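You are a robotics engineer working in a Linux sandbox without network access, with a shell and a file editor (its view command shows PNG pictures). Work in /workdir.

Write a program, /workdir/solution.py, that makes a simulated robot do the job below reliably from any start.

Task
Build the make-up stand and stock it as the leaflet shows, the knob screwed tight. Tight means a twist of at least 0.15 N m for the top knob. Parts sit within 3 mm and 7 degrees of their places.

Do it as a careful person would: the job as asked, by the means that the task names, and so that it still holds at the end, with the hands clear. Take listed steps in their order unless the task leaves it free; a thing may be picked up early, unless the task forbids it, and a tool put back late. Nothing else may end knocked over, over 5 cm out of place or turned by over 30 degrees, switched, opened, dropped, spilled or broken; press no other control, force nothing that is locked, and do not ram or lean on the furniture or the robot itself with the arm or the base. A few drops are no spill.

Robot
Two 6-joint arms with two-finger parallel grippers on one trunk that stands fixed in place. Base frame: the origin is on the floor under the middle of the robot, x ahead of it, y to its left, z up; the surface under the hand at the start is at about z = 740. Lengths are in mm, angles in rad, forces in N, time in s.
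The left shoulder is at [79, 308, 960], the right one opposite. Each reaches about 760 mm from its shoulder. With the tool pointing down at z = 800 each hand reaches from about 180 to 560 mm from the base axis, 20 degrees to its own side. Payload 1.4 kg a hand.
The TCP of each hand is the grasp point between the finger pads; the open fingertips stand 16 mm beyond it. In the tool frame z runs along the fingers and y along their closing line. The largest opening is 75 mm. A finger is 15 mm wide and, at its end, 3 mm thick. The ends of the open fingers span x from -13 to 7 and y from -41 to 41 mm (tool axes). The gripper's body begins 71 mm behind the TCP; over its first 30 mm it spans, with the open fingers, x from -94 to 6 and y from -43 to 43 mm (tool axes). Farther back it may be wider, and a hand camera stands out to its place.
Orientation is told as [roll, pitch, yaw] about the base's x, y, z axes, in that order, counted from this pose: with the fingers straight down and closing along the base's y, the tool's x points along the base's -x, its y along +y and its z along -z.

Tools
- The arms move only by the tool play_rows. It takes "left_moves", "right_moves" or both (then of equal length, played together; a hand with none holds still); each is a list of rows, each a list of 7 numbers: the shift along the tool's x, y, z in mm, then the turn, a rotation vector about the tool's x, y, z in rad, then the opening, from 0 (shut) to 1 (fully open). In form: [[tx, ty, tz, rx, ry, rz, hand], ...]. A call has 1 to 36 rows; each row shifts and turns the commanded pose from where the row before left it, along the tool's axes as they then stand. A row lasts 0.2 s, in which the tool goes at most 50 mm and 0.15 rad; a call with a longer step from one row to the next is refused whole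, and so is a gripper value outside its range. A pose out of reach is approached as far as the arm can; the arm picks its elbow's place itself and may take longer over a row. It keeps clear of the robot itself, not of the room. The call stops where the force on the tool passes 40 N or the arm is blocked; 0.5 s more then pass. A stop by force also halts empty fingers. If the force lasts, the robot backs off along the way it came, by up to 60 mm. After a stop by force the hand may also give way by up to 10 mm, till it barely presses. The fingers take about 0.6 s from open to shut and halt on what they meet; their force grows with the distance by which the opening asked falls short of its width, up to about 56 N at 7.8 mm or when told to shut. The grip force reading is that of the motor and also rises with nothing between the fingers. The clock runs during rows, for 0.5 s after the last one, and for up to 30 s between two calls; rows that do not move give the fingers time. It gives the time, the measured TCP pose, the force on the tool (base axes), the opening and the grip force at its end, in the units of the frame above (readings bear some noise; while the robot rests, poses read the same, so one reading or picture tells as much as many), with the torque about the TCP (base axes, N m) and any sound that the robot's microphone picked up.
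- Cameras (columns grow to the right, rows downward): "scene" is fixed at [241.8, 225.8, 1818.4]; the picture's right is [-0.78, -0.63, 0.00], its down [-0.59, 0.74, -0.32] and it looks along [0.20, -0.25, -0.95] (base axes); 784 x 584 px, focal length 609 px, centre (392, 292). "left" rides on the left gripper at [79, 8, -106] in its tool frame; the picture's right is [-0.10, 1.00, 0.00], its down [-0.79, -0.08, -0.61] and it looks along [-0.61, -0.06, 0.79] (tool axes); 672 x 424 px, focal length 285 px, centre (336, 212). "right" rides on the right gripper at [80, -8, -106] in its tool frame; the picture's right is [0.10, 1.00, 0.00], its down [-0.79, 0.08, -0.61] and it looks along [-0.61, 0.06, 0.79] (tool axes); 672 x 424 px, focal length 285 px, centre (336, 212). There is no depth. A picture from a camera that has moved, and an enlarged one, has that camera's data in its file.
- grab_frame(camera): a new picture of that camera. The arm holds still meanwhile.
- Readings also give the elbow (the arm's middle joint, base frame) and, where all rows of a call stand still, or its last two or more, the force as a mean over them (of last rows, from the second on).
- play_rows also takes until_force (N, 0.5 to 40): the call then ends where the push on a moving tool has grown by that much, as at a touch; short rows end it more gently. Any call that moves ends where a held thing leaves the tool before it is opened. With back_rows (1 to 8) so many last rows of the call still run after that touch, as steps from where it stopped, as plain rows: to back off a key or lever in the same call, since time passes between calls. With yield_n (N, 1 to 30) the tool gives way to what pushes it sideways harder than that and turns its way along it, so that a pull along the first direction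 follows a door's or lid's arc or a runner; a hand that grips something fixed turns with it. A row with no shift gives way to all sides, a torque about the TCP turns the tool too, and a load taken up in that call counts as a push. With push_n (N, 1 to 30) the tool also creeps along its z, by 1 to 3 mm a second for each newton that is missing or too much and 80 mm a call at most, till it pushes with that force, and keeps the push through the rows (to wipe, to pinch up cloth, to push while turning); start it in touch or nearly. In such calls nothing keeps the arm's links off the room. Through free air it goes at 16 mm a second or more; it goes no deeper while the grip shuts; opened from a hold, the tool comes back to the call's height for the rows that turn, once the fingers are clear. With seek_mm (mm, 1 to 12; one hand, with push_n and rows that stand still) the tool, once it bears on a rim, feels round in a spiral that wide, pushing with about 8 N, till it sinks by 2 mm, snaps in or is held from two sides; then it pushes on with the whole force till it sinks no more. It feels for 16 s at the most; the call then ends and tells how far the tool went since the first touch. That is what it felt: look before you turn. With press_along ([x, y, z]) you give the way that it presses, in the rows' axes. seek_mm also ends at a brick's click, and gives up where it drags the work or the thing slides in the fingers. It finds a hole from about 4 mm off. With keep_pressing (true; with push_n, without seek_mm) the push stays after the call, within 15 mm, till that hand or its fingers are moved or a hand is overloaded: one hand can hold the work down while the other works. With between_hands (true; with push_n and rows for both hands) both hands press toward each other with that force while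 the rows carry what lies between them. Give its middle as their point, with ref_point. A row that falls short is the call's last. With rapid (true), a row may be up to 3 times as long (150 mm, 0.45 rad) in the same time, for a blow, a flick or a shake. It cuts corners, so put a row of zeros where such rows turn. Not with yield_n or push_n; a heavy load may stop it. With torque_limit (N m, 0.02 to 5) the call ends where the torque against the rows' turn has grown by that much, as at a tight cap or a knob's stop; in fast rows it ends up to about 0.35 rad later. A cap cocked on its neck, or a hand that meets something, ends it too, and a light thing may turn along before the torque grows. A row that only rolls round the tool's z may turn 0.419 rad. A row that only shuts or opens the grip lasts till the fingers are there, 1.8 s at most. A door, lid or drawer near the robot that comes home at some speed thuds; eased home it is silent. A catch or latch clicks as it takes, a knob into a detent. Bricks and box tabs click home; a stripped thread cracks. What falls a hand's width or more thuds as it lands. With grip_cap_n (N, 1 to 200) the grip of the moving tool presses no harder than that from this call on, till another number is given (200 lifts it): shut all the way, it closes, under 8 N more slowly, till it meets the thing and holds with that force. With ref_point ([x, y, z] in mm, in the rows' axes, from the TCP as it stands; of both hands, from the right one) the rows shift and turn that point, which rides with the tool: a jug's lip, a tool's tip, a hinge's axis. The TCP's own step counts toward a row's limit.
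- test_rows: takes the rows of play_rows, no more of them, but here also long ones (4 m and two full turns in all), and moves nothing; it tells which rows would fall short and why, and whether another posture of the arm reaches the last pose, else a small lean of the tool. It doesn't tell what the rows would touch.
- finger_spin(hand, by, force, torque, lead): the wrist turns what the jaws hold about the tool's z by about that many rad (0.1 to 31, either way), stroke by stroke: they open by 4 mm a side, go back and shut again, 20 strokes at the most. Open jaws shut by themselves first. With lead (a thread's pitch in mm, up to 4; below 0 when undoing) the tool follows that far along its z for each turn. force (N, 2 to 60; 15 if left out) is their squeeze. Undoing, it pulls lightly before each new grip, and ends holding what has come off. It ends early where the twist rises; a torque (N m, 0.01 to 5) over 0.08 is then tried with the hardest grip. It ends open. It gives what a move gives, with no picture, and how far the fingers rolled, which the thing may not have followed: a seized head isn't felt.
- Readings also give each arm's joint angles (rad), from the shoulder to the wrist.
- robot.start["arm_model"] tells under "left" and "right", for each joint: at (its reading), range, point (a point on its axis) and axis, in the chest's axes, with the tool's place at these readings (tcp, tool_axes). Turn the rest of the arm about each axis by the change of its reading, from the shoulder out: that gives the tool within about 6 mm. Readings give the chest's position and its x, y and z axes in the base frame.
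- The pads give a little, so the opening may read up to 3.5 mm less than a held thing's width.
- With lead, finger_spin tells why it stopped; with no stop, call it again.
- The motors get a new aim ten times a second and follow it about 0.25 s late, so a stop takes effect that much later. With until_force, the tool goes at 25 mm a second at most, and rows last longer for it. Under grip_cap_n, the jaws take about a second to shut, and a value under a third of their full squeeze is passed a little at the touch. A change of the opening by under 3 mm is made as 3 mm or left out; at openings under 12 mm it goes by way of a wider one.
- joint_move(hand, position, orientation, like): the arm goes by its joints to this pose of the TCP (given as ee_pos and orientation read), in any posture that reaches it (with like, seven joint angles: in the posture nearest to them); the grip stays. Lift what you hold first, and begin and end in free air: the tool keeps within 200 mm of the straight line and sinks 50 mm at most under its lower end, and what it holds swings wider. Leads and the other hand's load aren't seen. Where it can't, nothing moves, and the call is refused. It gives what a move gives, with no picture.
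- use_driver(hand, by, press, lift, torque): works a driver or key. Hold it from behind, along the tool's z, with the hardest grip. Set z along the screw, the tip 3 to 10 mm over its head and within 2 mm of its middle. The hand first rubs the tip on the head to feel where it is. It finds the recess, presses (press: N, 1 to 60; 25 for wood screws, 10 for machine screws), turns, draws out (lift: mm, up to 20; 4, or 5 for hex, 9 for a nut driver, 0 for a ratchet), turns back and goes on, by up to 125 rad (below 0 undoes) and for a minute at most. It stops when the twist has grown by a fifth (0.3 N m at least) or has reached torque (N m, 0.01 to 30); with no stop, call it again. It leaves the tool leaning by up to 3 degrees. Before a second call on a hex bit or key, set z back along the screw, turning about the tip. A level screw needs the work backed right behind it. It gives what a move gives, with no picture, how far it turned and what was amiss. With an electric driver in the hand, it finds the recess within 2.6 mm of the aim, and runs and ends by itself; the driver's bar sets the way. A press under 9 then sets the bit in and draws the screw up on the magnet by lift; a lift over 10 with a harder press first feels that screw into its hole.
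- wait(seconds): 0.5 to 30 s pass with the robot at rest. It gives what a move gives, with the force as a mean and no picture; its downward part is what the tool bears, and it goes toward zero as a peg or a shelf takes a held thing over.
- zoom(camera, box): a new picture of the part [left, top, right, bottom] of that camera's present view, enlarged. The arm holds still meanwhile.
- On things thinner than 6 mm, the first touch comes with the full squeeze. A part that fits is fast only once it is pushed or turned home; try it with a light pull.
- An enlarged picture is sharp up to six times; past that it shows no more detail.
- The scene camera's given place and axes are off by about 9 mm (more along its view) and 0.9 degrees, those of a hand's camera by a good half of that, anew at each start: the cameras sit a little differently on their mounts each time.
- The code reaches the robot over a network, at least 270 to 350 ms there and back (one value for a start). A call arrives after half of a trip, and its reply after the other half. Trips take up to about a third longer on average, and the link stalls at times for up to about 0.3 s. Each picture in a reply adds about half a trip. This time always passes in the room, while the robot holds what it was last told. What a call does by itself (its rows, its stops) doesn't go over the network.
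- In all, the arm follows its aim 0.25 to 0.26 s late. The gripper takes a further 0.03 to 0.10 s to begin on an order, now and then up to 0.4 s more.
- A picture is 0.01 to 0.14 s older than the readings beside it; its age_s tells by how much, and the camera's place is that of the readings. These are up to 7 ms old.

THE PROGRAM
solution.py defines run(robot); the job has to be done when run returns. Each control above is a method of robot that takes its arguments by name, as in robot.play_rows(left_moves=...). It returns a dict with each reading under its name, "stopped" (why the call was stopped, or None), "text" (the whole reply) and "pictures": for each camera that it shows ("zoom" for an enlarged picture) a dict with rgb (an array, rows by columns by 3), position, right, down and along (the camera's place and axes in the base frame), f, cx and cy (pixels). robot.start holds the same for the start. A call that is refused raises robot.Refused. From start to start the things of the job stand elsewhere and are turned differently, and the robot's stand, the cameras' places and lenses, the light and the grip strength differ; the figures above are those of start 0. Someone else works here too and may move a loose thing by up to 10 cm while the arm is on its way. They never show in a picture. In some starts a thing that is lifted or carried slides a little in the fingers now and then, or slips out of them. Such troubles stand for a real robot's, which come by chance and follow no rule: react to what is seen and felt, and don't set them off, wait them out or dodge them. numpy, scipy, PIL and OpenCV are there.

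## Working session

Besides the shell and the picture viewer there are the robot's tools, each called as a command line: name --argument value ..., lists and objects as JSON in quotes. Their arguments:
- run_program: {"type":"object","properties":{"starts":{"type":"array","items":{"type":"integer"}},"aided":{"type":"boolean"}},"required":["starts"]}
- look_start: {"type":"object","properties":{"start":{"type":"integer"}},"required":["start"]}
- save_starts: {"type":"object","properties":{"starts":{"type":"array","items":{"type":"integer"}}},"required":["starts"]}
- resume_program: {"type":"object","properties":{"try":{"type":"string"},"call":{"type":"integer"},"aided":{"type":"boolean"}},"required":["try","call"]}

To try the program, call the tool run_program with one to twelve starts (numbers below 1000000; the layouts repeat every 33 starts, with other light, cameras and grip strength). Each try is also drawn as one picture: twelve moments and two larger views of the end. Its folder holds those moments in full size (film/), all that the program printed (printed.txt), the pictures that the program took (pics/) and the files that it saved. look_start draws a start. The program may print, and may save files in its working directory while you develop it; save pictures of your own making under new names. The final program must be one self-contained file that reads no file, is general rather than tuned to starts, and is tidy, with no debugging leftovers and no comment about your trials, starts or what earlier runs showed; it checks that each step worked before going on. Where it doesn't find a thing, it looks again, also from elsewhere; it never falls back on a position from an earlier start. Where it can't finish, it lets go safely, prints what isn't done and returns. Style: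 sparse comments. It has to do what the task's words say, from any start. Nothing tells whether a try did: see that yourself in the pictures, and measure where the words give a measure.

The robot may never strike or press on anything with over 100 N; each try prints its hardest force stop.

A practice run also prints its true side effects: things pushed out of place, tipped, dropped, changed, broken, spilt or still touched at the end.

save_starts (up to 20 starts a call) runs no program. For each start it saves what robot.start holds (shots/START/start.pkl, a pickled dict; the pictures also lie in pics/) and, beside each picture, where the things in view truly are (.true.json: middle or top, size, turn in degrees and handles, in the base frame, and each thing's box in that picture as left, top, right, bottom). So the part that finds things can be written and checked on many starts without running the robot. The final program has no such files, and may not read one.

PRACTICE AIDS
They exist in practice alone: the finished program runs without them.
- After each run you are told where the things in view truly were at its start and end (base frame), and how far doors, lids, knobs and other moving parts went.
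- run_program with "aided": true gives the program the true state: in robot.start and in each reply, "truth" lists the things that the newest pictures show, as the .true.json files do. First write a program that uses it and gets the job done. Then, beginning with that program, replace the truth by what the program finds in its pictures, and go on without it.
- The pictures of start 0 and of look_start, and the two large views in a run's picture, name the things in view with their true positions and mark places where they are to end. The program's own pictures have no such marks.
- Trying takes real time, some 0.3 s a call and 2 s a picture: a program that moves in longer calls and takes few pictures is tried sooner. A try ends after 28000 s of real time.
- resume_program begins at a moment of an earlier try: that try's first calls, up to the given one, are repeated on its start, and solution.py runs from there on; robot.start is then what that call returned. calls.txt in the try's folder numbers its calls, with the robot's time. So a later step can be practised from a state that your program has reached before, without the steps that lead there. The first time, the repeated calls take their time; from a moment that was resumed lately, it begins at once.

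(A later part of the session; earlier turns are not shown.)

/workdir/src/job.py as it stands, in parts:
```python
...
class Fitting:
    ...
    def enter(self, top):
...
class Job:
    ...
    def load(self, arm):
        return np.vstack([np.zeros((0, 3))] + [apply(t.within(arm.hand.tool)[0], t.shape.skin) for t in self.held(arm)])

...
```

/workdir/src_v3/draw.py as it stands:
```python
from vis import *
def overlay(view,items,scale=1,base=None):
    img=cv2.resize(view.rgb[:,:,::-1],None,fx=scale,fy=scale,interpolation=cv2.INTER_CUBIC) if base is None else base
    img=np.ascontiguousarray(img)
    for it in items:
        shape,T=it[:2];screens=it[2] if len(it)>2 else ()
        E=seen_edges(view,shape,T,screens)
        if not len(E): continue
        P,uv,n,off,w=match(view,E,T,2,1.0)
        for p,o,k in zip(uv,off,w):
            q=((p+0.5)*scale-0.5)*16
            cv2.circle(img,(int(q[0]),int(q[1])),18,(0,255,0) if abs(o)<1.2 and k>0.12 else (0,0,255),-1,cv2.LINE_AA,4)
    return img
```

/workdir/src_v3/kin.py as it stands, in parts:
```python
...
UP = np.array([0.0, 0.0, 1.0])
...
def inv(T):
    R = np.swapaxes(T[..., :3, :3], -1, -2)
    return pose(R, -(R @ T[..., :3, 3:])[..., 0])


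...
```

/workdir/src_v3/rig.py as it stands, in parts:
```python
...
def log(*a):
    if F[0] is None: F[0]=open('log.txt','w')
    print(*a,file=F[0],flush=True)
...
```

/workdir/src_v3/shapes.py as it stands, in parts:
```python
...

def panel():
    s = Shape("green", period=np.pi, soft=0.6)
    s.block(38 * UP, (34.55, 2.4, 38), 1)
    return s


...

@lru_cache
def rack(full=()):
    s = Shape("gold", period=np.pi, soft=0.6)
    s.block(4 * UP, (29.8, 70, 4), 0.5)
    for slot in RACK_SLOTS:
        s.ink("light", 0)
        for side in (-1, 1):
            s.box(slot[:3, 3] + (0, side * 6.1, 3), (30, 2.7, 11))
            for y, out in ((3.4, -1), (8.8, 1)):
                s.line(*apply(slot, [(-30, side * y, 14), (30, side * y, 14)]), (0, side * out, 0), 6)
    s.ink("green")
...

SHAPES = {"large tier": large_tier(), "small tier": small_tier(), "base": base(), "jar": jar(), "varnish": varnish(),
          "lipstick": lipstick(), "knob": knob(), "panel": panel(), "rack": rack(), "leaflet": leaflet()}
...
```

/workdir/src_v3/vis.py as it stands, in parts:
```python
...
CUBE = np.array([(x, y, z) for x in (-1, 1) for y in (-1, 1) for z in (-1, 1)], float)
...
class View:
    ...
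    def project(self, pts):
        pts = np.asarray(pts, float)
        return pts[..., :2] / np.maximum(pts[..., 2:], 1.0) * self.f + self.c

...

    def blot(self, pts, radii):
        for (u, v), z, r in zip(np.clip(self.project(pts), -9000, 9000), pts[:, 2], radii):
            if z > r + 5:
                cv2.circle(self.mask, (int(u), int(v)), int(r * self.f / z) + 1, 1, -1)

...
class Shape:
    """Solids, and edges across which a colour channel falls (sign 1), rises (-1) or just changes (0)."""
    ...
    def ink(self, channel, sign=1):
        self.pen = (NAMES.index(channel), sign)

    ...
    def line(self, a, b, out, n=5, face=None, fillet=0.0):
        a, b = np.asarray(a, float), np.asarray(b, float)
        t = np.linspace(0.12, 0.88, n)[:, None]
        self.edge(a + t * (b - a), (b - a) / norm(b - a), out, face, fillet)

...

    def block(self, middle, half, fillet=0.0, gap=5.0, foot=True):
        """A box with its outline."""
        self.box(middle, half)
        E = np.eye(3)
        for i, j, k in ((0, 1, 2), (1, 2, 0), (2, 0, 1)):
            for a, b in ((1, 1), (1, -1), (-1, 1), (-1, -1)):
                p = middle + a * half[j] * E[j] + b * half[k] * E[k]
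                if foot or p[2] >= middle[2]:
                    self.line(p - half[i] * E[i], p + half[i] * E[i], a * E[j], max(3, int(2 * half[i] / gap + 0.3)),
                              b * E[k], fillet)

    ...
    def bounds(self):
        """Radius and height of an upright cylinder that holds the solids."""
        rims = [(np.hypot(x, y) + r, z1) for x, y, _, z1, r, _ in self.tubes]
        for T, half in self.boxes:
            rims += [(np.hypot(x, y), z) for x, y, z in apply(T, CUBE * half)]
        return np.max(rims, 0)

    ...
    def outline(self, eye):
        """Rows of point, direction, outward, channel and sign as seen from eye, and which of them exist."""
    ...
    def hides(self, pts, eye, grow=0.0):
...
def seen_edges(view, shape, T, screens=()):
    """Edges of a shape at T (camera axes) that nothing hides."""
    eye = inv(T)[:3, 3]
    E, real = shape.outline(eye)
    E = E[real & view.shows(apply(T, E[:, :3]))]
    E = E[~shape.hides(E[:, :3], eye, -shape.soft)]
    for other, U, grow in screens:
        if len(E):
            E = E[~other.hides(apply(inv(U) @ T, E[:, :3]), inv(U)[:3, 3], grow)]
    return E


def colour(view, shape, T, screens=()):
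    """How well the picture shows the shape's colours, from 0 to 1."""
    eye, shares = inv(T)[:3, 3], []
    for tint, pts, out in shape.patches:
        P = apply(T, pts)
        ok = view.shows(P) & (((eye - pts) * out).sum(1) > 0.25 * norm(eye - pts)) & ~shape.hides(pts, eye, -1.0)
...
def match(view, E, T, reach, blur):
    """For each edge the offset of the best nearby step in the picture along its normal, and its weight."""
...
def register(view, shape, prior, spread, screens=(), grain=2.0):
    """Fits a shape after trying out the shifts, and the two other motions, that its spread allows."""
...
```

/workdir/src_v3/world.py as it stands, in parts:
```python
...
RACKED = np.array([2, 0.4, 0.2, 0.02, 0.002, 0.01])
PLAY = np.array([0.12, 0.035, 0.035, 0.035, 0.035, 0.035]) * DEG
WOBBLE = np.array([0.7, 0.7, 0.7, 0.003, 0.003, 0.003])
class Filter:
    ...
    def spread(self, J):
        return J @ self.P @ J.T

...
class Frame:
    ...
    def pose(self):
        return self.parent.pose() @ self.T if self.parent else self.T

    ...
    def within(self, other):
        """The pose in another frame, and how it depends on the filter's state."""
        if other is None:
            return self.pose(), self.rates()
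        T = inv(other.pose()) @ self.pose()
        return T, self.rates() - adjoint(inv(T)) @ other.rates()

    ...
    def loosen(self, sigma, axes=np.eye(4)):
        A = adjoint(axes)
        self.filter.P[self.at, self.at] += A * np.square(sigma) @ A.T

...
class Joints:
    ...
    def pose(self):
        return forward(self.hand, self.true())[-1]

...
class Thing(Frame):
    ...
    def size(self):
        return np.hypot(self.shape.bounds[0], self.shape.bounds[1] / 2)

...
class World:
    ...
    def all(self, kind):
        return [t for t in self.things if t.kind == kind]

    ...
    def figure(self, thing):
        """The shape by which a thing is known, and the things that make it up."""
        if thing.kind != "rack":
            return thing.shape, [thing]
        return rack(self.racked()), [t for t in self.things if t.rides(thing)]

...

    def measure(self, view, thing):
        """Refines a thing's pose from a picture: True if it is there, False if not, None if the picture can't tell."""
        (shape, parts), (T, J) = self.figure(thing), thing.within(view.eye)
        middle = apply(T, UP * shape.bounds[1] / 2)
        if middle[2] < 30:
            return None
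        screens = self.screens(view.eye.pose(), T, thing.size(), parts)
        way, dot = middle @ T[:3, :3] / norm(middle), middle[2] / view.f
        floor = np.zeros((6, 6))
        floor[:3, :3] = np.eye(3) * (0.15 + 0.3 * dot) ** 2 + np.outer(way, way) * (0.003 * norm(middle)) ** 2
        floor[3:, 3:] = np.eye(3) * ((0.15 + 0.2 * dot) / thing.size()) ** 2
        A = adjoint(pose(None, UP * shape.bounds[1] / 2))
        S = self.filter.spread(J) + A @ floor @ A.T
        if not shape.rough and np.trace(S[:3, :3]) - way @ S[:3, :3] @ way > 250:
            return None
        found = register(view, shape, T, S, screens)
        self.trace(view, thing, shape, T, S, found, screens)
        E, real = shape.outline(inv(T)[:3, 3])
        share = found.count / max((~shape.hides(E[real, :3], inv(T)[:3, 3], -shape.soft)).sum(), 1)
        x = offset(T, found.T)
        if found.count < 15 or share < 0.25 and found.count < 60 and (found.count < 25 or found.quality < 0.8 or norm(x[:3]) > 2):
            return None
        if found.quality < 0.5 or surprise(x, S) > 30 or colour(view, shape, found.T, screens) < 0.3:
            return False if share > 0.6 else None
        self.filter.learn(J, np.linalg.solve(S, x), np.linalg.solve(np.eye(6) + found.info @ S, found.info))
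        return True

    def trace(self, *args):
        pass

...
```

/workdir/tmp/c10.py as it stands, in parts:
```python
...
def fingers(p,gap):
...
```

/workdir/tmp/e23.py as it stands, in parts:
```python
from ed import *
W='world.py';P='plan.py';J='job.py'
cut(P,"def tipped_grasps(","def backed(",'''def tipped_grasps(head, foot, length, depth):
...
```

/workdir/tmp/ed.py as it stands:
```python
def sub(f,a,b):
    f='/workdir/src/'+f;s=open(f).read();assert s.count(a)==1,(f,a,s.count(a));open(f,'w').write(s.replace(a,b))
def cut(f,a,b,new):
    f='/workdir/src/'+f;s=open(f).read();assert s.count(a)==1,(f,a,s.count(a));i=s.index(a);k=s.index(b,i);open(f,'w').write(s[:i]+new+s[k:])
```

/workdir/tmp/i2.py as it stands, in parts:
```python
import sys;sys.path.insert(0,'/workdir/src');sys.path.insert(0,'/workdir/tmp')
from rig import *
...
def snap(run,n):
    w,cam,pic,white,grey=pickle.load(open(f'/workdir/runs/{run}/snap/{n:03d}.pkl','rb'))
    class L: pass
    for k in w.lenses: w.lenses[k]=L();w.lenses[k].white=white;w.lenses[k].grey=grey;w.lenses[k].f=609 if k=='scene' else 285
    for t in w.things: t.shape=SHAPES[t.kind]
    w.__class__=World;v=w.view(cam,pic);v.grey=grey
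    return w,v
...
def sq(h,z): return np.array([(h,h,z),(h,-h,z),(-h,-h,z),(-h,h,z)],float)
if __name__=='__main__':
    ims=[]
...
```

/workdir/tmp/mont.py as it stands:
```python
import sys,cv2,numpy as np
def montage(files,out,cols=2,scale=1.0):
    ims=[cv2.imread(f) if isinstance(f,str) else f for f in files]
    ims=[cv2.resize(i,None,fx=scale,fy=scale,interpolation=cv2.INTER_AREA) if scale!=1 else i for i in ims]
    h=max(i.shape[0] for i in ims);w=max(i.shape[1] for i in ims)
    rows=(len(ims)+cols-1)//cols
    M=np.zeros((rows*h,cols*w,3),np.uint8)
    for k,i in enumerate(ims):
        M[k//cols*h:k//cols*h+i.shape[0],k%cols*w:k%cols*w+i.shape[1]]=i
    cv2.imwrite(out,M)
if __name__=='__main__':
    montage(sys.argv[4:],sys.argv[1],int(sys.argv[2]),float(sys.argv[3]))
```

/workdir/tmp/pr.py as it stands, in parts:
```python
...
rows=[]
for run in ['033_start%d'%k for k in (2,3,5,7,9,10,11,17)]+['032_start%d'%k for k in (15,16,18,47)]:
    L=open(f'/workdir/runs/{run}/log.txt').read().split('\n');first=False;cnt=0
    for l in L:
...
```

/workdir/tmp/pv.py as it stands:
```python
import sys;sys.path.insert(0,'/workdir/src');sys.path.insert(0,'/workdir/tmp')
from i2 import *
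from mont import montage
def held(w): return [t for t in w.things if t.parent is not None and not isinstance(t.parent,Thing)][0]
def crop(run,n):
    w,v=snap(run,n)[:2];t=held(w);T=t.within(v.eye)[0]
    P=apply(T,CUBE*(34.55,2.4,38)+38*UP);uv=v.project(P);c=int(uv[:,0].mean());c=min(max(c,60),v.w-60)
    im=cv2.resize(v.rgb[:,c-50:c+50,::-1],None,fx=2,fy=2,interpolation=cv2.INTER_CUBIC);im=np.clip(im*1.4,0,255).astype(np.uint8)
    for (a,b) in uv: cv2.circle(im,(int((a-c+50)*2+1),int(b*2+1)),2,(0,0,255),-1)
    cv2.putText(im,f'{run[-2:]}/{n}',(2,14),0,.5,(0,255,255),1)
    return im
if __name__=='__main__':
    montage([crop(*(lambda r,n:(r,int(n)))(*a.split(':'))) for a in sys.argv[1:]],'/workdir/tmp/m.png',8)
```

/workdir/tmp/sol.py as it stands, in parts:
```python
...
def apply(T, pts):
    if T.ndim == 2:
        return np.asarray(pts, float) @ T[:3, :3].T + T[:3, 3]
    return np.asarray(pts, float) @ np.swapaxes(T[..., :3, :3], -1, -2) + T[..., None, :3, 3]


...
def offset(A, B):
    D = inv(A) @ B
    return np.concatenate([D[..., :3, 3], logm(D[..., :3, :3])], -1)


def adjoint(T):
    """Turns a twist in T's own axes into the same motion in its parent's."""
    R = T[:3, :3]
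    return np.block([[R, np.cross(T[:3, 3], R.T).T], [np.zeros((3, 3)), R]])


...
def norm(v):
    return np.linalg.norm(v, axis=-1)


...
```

```bash
cd /workdir; cp -r src src_v4
cat > tmp/e1.py <<'E'
from ed import *
sub('vis.py','''    def block(self, middle, half, fillet=0.0, gap=5.0, foot=True):''','''    def block(self, middle, half, fillet=0.0, gap=5.0, foot=True, least=3):''')
sub('vis.py','''a * E[j], max(3, int(2 * half[i] / gap + 0.3)),''','''a * E[j], max(least, int(2 * half[i] / gap + 0.3)),''')
sub('shapes.py','''def panel():
    s = Shape("green", period=np.pi, soft=0.6)
    s.block(38 * UP, (34.55, 2.4, 38), 1)
    return s
''','''@lru_cache
def panel(x=0, z=0):
    """Seen edge-on from the corner at the signs x and z, the short edges count more, and that corner's rounding shines."""
    s = Shape("green", period=np.pi, soft=0.6)
    s.block(38 * UP, (34.55, 2.4, 38), 1, least=10 if x else 3)
    if x:
        s.ink("light", -1)
        s.line((34.55 * x, -2, 38 + 37.45 * z), (34.55 * x, 2, 38 + 37.45 * z), z * UP, 11)
    return s
''')
sub('world.py','''        found = register(view, shape, T, S, screens)
        self.trace(view, thing, shape, T, S, found, screens)
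        E, real = shape.outline(inv(T)[:3, 3])
        share = found.count / max((~shape.hides(E[real, :3], inv(T)[:3, 3], -shape.soft)).sum(), 1)
''','''        eye = inv(T)[:3, 3]
        edge_on = thing.kind == "panel" and abs(eye[1]) < 22 and abs(eye[0]) > 60 and abs(eye[2] - 38) > 45 and norm(middle) < 230
        shape = panel(*np.sign(eye[::2] - (0, 38))) if edge_on else shape
        found = register(view, shape, T, S, screens)
        if edge_on and found.quality < 0.88:
            top = pose(None, (63 if eye[2] > 38 else 13) * UP)
            wide = S + adjoint(top) * IN_PLANE ** 2 @ adjoint(top).T
            other = register(view, shape, T, wide, screens)
            if other.quality > found.quality + 0.11:
                thing.loosen(IN_PLANE, top)
                found, S = other, wide
        self.trace(view, thing, shape, T, S, found, screens)
        E, real = shape.outline(eye)
        share = found.count / max((~shape.hides(E[real, :3], eye, -shape.soft)).sum(), 1)
''')
sub('world.py','''PLAY = np''','''IN_PLANE = np.array([3, 0, 3, 0, 0.09, 0])
PLAY = np''')
E
PYTHONPATH=/workdir/tmp python tmp/e1.py
cat > tmp/pw.py <<'E'
import sys,re,pickle;sys.path.insert(0,'/workdir/src');sys.path.insert(0,'/workdir/tmp')
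from i2 import *
from draw import overlay
from multiprocessing import Pool
def one(a):
    run,n=a
    w,v=snap(run,n);out=[];rec={}
    def trace(view,thing,shape,T,S,f,screens): rec[thing]=(shape,T,S,f,screens)
    w.trace=trace
    if v.eye is w.eyes['scene']: return out
    ps=[t for t in w.all('panel') if not t.lost and abs(inv(t.within(v.eye)[0])[1,3])<22 and norm(t.within(v.eye)[0][:3,3])<260]
    if not ps: return out
    for t in w.things:
        if t.kind in('large tier',): w.measure(v,t)
    for t in ps:
        B=t.T.copy();r=w.measure(v,t)
        if t in rec and rec[t][0] is not SHAPES['panel']:
            shape,T,S,f,scr=rec[t];x=offset(B,t.T);wide=np.trace(S[3:,3:])>.008
            im=overlay(v,[(shape,f.T,scr)]);c=int(np.clip(v.project(apply(T,38*UP))[0],60,v.w-60));im=cv2.resize(im[:,c-50:c+50],None,fx=2,fy=2);cv2.putText(im,f'{run[-2:]}/{n}',(2,14),0,.5,(0,255,255),1)
            out.append((run,n,type(t.parent).__name__+getattr(t.parent,'kind','')[:3],r,f.quality,f.count,wide,x,im))
    return out
if __name__=='__main__':
    jobs=[]
    for run in ['033_start%d'%k for k in (2,3,5,7,9,10,11,17)]+['032_start%d'%k for k in (15,16,18,47)]:
        for l in open(f'/workdir/runs/{run}/log.txt'):
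            if 'MOVE jar' in l: break
            m=re.match(r'  p(\d+) (left|right) .*pan',l)
            if m: jobs.append((run,int(m[1])))
    print(len(jobs))
    R=[r for o in Pool(4).map(one,jobs) for r in o];pickle.dump(R,open('/workdir/tmp/pw.pkl','wb'))
    for k in set(r[2] for r in R):
        q=np.array([r[4] for r in R if r[2]==k]);print(k,len(q),np.percentile(q,[2,10,25,50,75]).round(2)*100,'wide',sum(r[6] for r in R if r[2]==k),'False',sum(r[3] is False for r in R if r[2]==k))
    for r in R:
        if r[6] and not(r[0]=='033_start5' and 104<r[1]<163): print(*r[:4],'%.2f'%r[4],r[5],r[7][:3],np.degrees(r[7][3:]))
E
nproc; time OMP_NUM_THREADS=1 python tmp/pw.py
```

```text
2
685
NoneType 4 [ 97.  98.  98.  99. 100.] wide 4 False 0
Frame 365 [67. 85. 89. 93. 98.] wide 7 False 0
Thinglar 62 [ 0. 72. 83. 93. 96.] wide 0 False 0
Thingrac 105 [87. 91. 94. 97. 99.] wide 0 False 0
033_start5 164 Frame True 0.95 41 [5.4 0.  1.7] [ 0.  -3.5  0.2]
real	0m20.725s
user	0m38.354s
sys	0m1.736s
```

```bash
cd /workdir; cat > tmp/px.py <<'E'
import sys,pickle;sys.path.insert(0,'/workdir/src');sys.path.insert(0,'/workdir/tmp')
import numpy as np;from mont import montage
np.set_printoptions(precision=1,suppress=True)
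R=pickle.load(open('/workdir/tmp/pw.pkl','rb'))
for r in R:
    if r[4]<.76 or np.linalg.norm(r[7][:3])>2.5 : print(*r[:4],'%.2f'%r[4],r[5],r[6],r[7][:3],np.degrees(r[7][3:]))
want=[a.split(':') for a in sys.argv[1:]]
if want: montage([r[8] for w in want for r in R if r[0].endswith('t'+w[0]) and r[1]==int(w[1])],'/workdir/tmp/m.png',8)
E
python tmp/px.py 5:104 5:108 5:164 5:167 17:85 17:90 5:168 2:33
```

```text
033_start2 38 Thinglar True 0.75 76 False [0.9 1.9 0.5] [ 0.3 -0.1 -0.6]
033_start2 43 Frame True 0.58 43 False [ 0.1  0.  -0. ] [ 0.1 -0.1  0. ]
033_start2 53 Thinglar True 0.72 36 False [ 0.  -0.1  0. ] [ 0.1 -0.   0. ]
033_start3 37 Frame True 0.91 43 False [ 5.8 -0.   1.6] [-0.1 -3.9  0.5]
033_start3 39 Frame True 0.93 41 False [ 6.1 -0.1  2.4] [-0.2 -3.7  0.5]
033_start5 48 Thinglar None 0.00 0 False [0. 0. 0.] [0. 0. 0.]
033_start5 107 Frame True 0.78 41 False [ 2.9 -0.   0.4] [-0.  -2.1  0.2]
033_start5 108 Frame True 0.85 41 False [3.  0.  0.5] [-0.  -2.   0.4]
033_start5 112 Frame True 0.90 42 False [2.8 0.  0.5] [-0.  -1.8  0.3]
033_start5 114 Frame True 0.93 42 True [-3.3  0.  -0.7] [ 0.   2.5 -0.1]
033_start5 115 Frame True 0.86 51 False [ 3.9 -0.3 -2.5] [-0.7 -5.4  0.3]
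033_start5 118 Frame True 0.90 51 False [ 3.6 -0.5 -2.6] [-0.9 -5.4  0.3]
033_start5 120 Frame True 0.90 42 True [-3.   0.  -1.8] [ 0.   1.7 -0.1]
033_start5 121 Frame True 0.90 51 False [ 4.8 -0.3 -2.7] [-0.8 -6.7  0.4]
033_start5 122 Frame True 0.92 51 False [ 4.6 -0.4 -2.8] [-0.9 -6.7  0.4]
033_start5 124 Frame True 0.95 42 True [-4.   0.  -1.9] [ 0.   2.5 -0.1]
033_start5 126 Frame True 0.90 52 False [ 4.5 -0.3 -3. ] [-0.9 -7.   0.4]
033_start5 127 Frame True 1.00 42 False [-4.6  0.2 -1.5] [ 0.1  3.2 -0.3]
033_start5 128 Frame True 0.90 42 False [-3.3  0.1 -1.8] [ 0.1  1.8 -0.3]
033_start5 129 Frame True 0.98 42 True [-3.4  0.  -2.2] [ 0.   1.5 -0.1]
033_start5 130 Frame True 0.94 54 True [ 1.2 -0.3 -5.8] [-0.6 -4.8 -0.1]
033_start5 131 Frame True 0.95 42 False [-3.7  0.2 -1.4] [ 0.1  2.3 -0.2]
033_start5 132 Frame True 0.95 42 False [-3.   0.2 -1.3] [ 0.1  1.7 -0.1]
033_start5 133 Frame True 0.98 54 True [ 3.5 -0.4 -6.1] [-0.6 -6.3  0.2]
033_start5 134 Frame True 0.88 42 False [-2.7  0.2 -0.7] [ 0.1  1.9 -0.1]
033_start5 135 Frame True 0.90 42 False [-3.   0.2 -0.9] [ 0.1  1.8 -0.2]
033_start5 136 Frame True 0.90 42 False [-2.3  0.2 -1. ] [ 0.1  1.1 -0.2]
033_start5 154 NoneType True 1.00 69 True [ 3.1 -3.1  2.9] [ 0.  -3.  -0.1]
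033_start5 155 NoneType True 1.00 69 True [ 4.4 -0.1  2.7] [-0.  -3.1  0.1]
033_start5 161 NoneType True 0.99 68 True [ 2.6 -0.2  5.1] [-0.  -1.3  0.1]
033_start5 162 NoneType True 0.97 69 True [3.7 0.1 6. ] [-0.  -1.5  0.2]
033_start5 163 Frame True 1.00 42 False [ 4.8 -0.3  2. ] [-0.2 -2.2  0.6]
033_start5 164 Frame True 0.95 41 True [5.4 0.  1.7] [ 0.  -3.5  0.2]
033_start5 165 Frame True 0.95 42 False [ 4.4 -0.2  1.3] [-0.1 -2.6  0.2]
033_start5 168 Thinglar True 0.56 77 False [-0.6 -1.2  0.4] [-0.1  0.6  0.2]
033_start9 54 Thinglar True 0.74 50 False [-0.  -0.1  0.1] [0.  0.2 0.1]
033_start9 72 Frame True 0.95 41 False [-2.5  0.   0.3] [0.  1.8 0.2]
033_start10 31 Frame True 0.95 42 False [3.  0.  0.9] [-0.1 -1.4  0.3]
033_start10 32 Frame True 0.95 41 False [3.6 0.2 0.6] [ 0.2 -2.3  0.2]
033_start10 43 Frame True 0.93 40 False [ 3.3 -0.1  0.6] [-0.1 -2.3  0.2]
033_start10 80 Frame None 0.48 42 False [0. 0. 0.] [0. 0. 0.]
033_start11 53 Thinglar None 0.00 0 False [0. 0. 0.] [0. 0. 0.]
033_start11 71 Frame True 0.50 42 False [-0.   0.1 -0.1] [ 0.1  0.  -0. ]
033_start17 37 Frame True 0.93 41 False [ 3.2 -0.   0.6] [-0.1 -2.1  0.3]
033_start17 78 Frame True 0.94 35 False [ 3.1 -0.   1.2] [-0.1 -2.3  0.2]
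033_start17 80 Frame True 0.97 37 False [-3.2  0.  -1.3] [ 0.1  2.2 -0.3]
033_start17 81 Frame True 0.89 38 False [-3.4  0.1 -1.5] [ 0.1  2.3 -0.4]
033_start17 83 Frame True 0.69 35 False [ 0.   0.1 -0. ] [0.  0.  0.1]
033_start17 85 Frame True 0.92 38 False [-4.3  0.1 -1.4] [ 0.3  3.6 -0.5]
033_start17 86 Frame True 0.69 35 False [-0.5 -0.  -0.4] [ 0.   0.3 -0.1]
033_start17 87 Frame True 0.67 36 False [-0.5  0.1  0.3] [0.1 0.9 0. ]
033_start17 88 Frame True 0.69 36 False [-0.3  0.1  0.3] [0.1 0.8 0. ]
033_start17 89 Frame True 0.95 38 False [-4.4  0.1 -1.3] [ 0.3  3.9 -0.5]
033_start17 90 Frame True 0.88 40 False [-3.2  0.  -2.2] [ 0.1  1.9 -0.4]
033_start17 91 Frame True 0.90 39 False [-3.3  0.  -2.5] [ 0.1  1.9 -0.5]
033_start17 92 Frame True 0.85 40 False [-3.2  0.  -2.8] [ 0.1  1.8 -0.5]
033_start17 93 Frame True 0.92 39 False [-3.1  0.  -3. ] [ 0.1  1.6 -0.4]
033_start17 99 Frame True 0.90 40 False [-4.   0.1 -3. ] [ 0.2  2.4 -0.6]
033_start17 100 Frame True 0.66 35 False [ 0.3 -0.   0. ] [ 0.  -0.4 -0. ]
033_start17 101 Frame True 0.71 35 False [-0.4  0.   0.8] [ 0.1  1.3 -0.1]
033_start17 107 Frame True 0.86 37 False [-3.8 -0.2 -2.9] [-0.1  2.2 -0.5]
033_start17 108 Frame True 0.92 39 False [-4.2  0.1 -3.3] [ 0.2  2.5 -0.5]
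033_start17 141 Thinglar True 0.73 41 False [0.9 0.4 0.3] [ 0.  -0.6  0.1]
032_start15 39 Frame True 1.00 45 False [ 2.9 -0.4  0.8] [-0.2 -1.2 -0.1]
032_start15 40 Frame True 0.80 56 False [4.  0.2 0. ] [ 0.2 -2.6  0. ]
032_start16 66 Frame True 0.75 48 False [0.  0.2 0.1] [0.2 0.1 0.1]
032_start18 38 Frame None 0.00 0 False [0. 0. 0.] [0. 0. 0.]
032_start18 43 Frame None 0.57 14 False [0. 0. 0.] [0. 0. 0.]
032_start18 44 Frame None 0.67 15 False [0. 0. 0.] [0. 0. 0.]
032_start18 47 Thinglar True 0.72 36 False [ 0.3 -0.1 -0. ] [ 0.5 -0.4 -0.1]
032_start18 95 Frame None 0.75 16 False [0. 0. 0.] [0. 0. 0.]
032_start18 106 Thinglar None 0.00 0 False [0. 0. 0.] [0. 0. 0.]
032_start47 46 Thinglar None 0.00 0 False [0. 0. 0.] [0. 0. 0.]
032_start47 51 Frame True 0.97 37 False [-4.6  0.3 -1.3] [0.2 3.3 0.1]
032_start47 52 Frame True 0.92 38 False [-4.4  0.2 -1.3] [ 0.2  3.1 -0.3]
032_start47 53 Frame True 0.97 38 False [-3.7  0.1 -1.3] [ 0.2  2.6 -0.3]
032_start47 54 Frame True 0.95 38 False [-3.   0.1 -1.1] [ 0.1  2.1 -0.3]
032_start47 59 Thinglar True 0.96 74 False [-1.7  0.  -2.3] [ 0.   0.5 -0.1]
```

```bash
cd /workdir; python tmp/px.py 10:31 10:32 47:51 3:37 15:40 17:86 5:164 5:168 >/dev/null; cp tmp/m.png tmp/m1.png; OMP_NUM_THREADS=1 python tmp/pv.py 033_start10:31 033_start10:32 032_start47:51 033_start3:37 032_start15:40 033_start17:86 033_start5:164 033_start5:167; python tmp/mont.py tmp/m2.png 1 1 tmp/m1.png tmp/m.png
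```

```text
(no output)
```

View /workdir/tmp/m2.png

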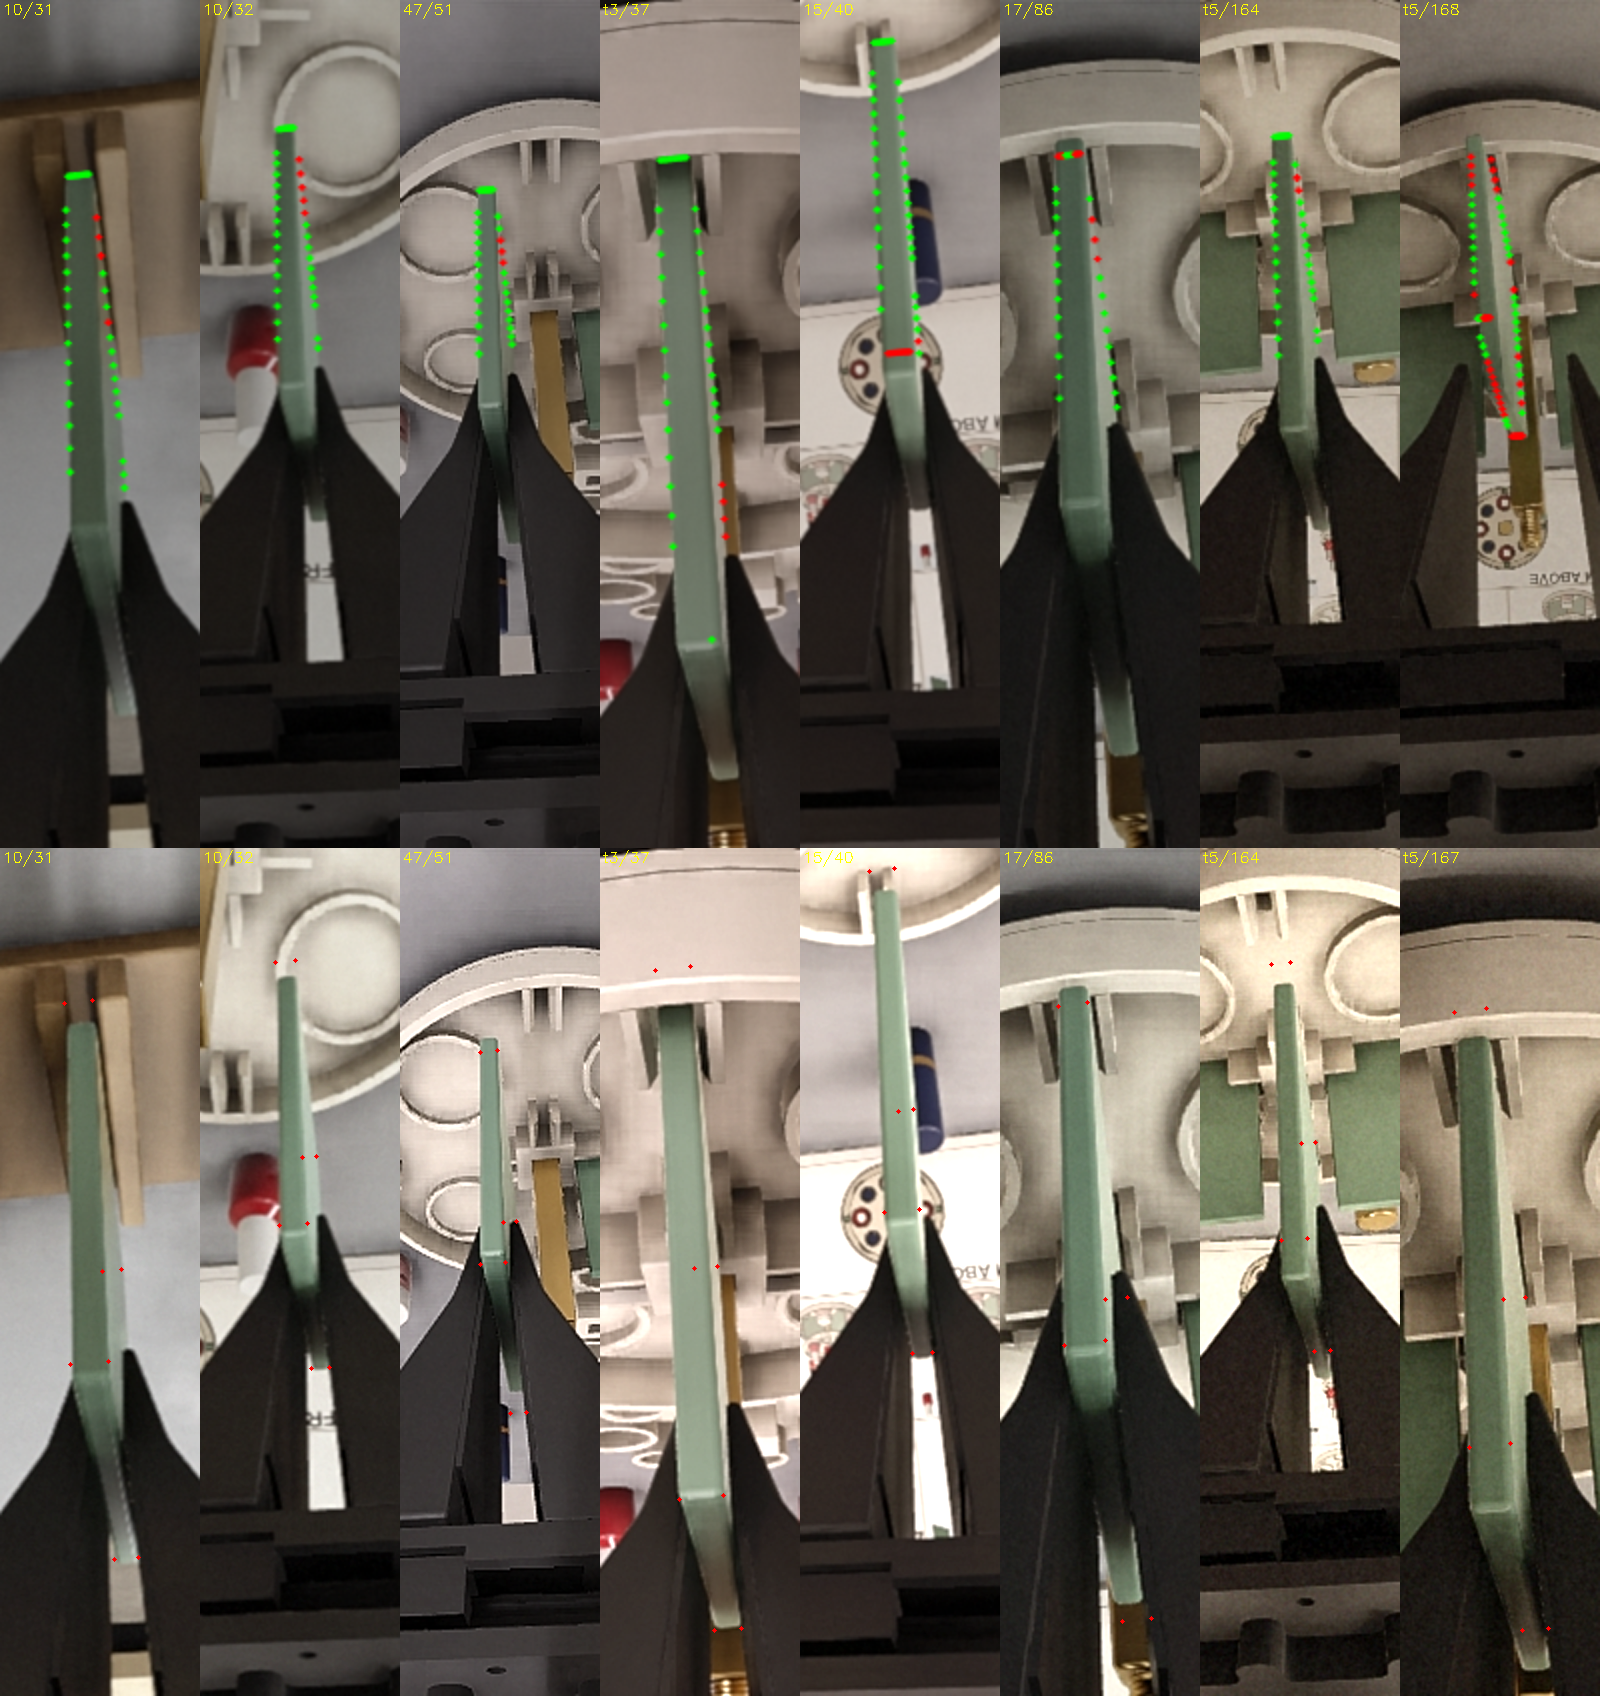

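```bash
cd /workdir; cat > tmp/e1.py <<'E'
from ed import *
cut('world.py','''    def measure(self, view, thing):''','''        x = offset(T, found.T)''','''    def measure(self, view, thing):
        """Refines a thing's pose from a picture: True if it is there, False if not, None if the picture can't tell."""
        (shape, parts), (T, J) = self.figure(thing), thing.within(view.eye)
        middle, eye = apply(T, UP * shape.bounds[1] / 2), inv(T)[:3, 3]
        if middle[2] < 30:
            return None
        screens = self.screens(view.eye.pose(), T, thing.size(), parts)
        way, dot = middle @ T[:3, :3] / norm(middle), middle[2] / view.f
        floor = np.zeros((6, 6))
        floor[:3, :3] = np.eye(3) * (0.15 + 0.3 * dot) ** 2 + np.outer(way, way) * (0.003 * norm(middle)) ** 2
        floor[3:, 3:] = np.eye(3) * ((0.15 + 0.2 * dot) / thing.size()) ** 2
        A = adjoint(pose(None, UP * shape.bounds[1] / 2))
        S = self.filter.spread(J) + A @ floor @ A.T
        if not shape.rough and np.trace(S[:3, :3]) - way @ S[:3, :3] @ way > 250:
            return None
        if thing.kind == "panel" and abs(eye[1]) < 22 and abs(eye[0]) > 60 and abs(eye[2] - 38) > 45 and norm(middle) < 230:
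            shape, screens = panel(*np.sign(eye[::2] - (0, 38))), [(other, U, 1.5) for other, U, _ in screens]
            found, S = self.register_edge_on(view, thing, shape, T, S, screens)
        else:
            found = register(view, shape, T, S, screens)
        self.trace(view, thing, shape, T, S, found, screens)
        E, real = shape.outline(eye)
        share = found.count / max((~shape.hides(E[real, :3], eye, -shape.soft)).sum(), 1)
''')
sub('world.py','''    def trace(self, *args):''','''    def register_edge_on(self, view, thing, shape, T, S, screens):
        """A panel's top shows between the fingers. It easily slips in its plane, so a poor fit is tried again more widely."""
        top = pose(None, (63 if inv(T)[2, 3] > 38 else 13) * UP)
        if thing.parent is view.eye.parent:
            view = view.bared(apply(T @ top, CUBE * (44, 1.6, 0) + np.sign(top[2, 3] - 38) * 13 * UP))
        found, wide = register(view, shape, T, S, screens), S + adjoint(top) * IN_PLANE ** 2 @ adjoint(top).T
        other = register(view, shape, T, wide, screens) if found.quality < 0.88 else found
        if (other.quality - 0.5) * other.count < (found.quality - 0.5) * found.count + 6:
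            return found, S
        thing.loosen(IN_PLANE, top)
        return other, wide

    def trace(self, *args):''')
sub('vis.py','''    def blot(self, pts, radii):''','''    def bared(self, pts):
        """A copy in which the hull of these points is not masked."""
        view = copy(self)
        view.mask = cv2.fillConvexPoly(self.mask.copy(), cv2.convexHull(np.clip(self.project(pts), -9000, 9000).round().astype(np.int32)), 0)
        return view

    def blot(self, pts, radii):''')
E
PYTHONPATH=/workdir/tmp python tmp/e1.py; cat src/draw.py; sed -i 's/im=overlay(v,\[(shape,f.T,scr)\])/v2=v.bared(apply(T,CUBE*(44,1.6,0)+UP*(76 if inv(T)[2,3]>38 else 0))) if t.parent is v.eye.parent else v;im=overlay(v2,[(shape,f.T,scr)])/' tmp/pw.py; OMP_NUM_THREADS=1 python tmp/pw.py | cut -c1-90 | head -50;  python tmp/px.py 10:31 10:32 47:51 3:37 15:40 17:86 5:164 5:168 5:104 5:108 2:33 2:62 7:70 9:46 17:90 3:39 >/dev/null
```

```text
from vis import *
def overlay(view,items,scale=1,base=None):
    img=cv2.resize(view.rgb[:,:,::-1],None,fx=scale,fy=scale,interpolation=cv2.INTER_CUBIC) if base is None else base
    img=np.ascontiguousarray(img)
    for it in items:
        shape,T=it[:2];screens=it[2] if len(it)>2 else ()
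        E=seen_edges(view,shape,T,screens)
        if not len(E): continue
        P,uv,n,off,w=match(view,E,T,2,1.0)
        for p,o,k in zip(uv,off,w):
            q=((p+0.5)*scale-0.5)*16
            cv2.circle(img,(int(q[0]),int(q[1])),18,(0,255,0) if abs(o)<1.2 and k>0.12 else (0,0,255),-1,cv2.LINE_AA,4)
    return img
685
Thingrac 105 [ 91.  95.  97.  99. 100.] wide 1 False 0
Thinglar 62 [ 0. 59. 85. 93. 97.] wide 0 False 0
NoneType 4 [ 96.  97.  99. 100. 100.] wide 4 False 0
Frame 365 [17. 84. 90. 94. 98.] wide 20 False 0
033_start3 32 Thingrac True 0.89 73 [ 0.7  0.  -0.6] [-0.  -0.6  0.1]
033_start5 166 Frame True 0.83 46 [-3.9  0.2  4. ] [ 0.3  5.  -0.1]
033_start5 167 Frame True 0.89 38 [-2.   0.2  4.7] [ 0.4  3.5 -0. ]
033_start10 32 Frame True 0.98 63 [ 3.6  0.2 -0.4] [ 0.2 -0.2  0.2]
033_start17 92 Frame True 0.96 56 [-5.6  0.  -0.2] [ 0.1  4.  -0.2]
033_start17 93 Frame True 0.98 56 [-5.6  0.1 -0.4] [ 0.2  4.2 -0.2]
032_start15 32 Frame True 0.84 64 [-6.3  0.2  2.7] [ 0.1  6.  -0.1]
032_start15 49 Frame True 0.90 58 [-1.2  0.2  4.1] [ 0.2 -1.4 -0.1]
032_start47 51 Frame True 0.98 65 [-2.6  0.2 -5.1] [0.2 2.5 0. ]
032_start47 52 Frame True 0.90 62 [-2.1  0.1 -5.4] [ 0.3  2.6 -0.3]
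032_start47 56 Frame True 0.95 39 [-2.8 -0.  -3.7] [ 0.   1.7 -0.2]
```

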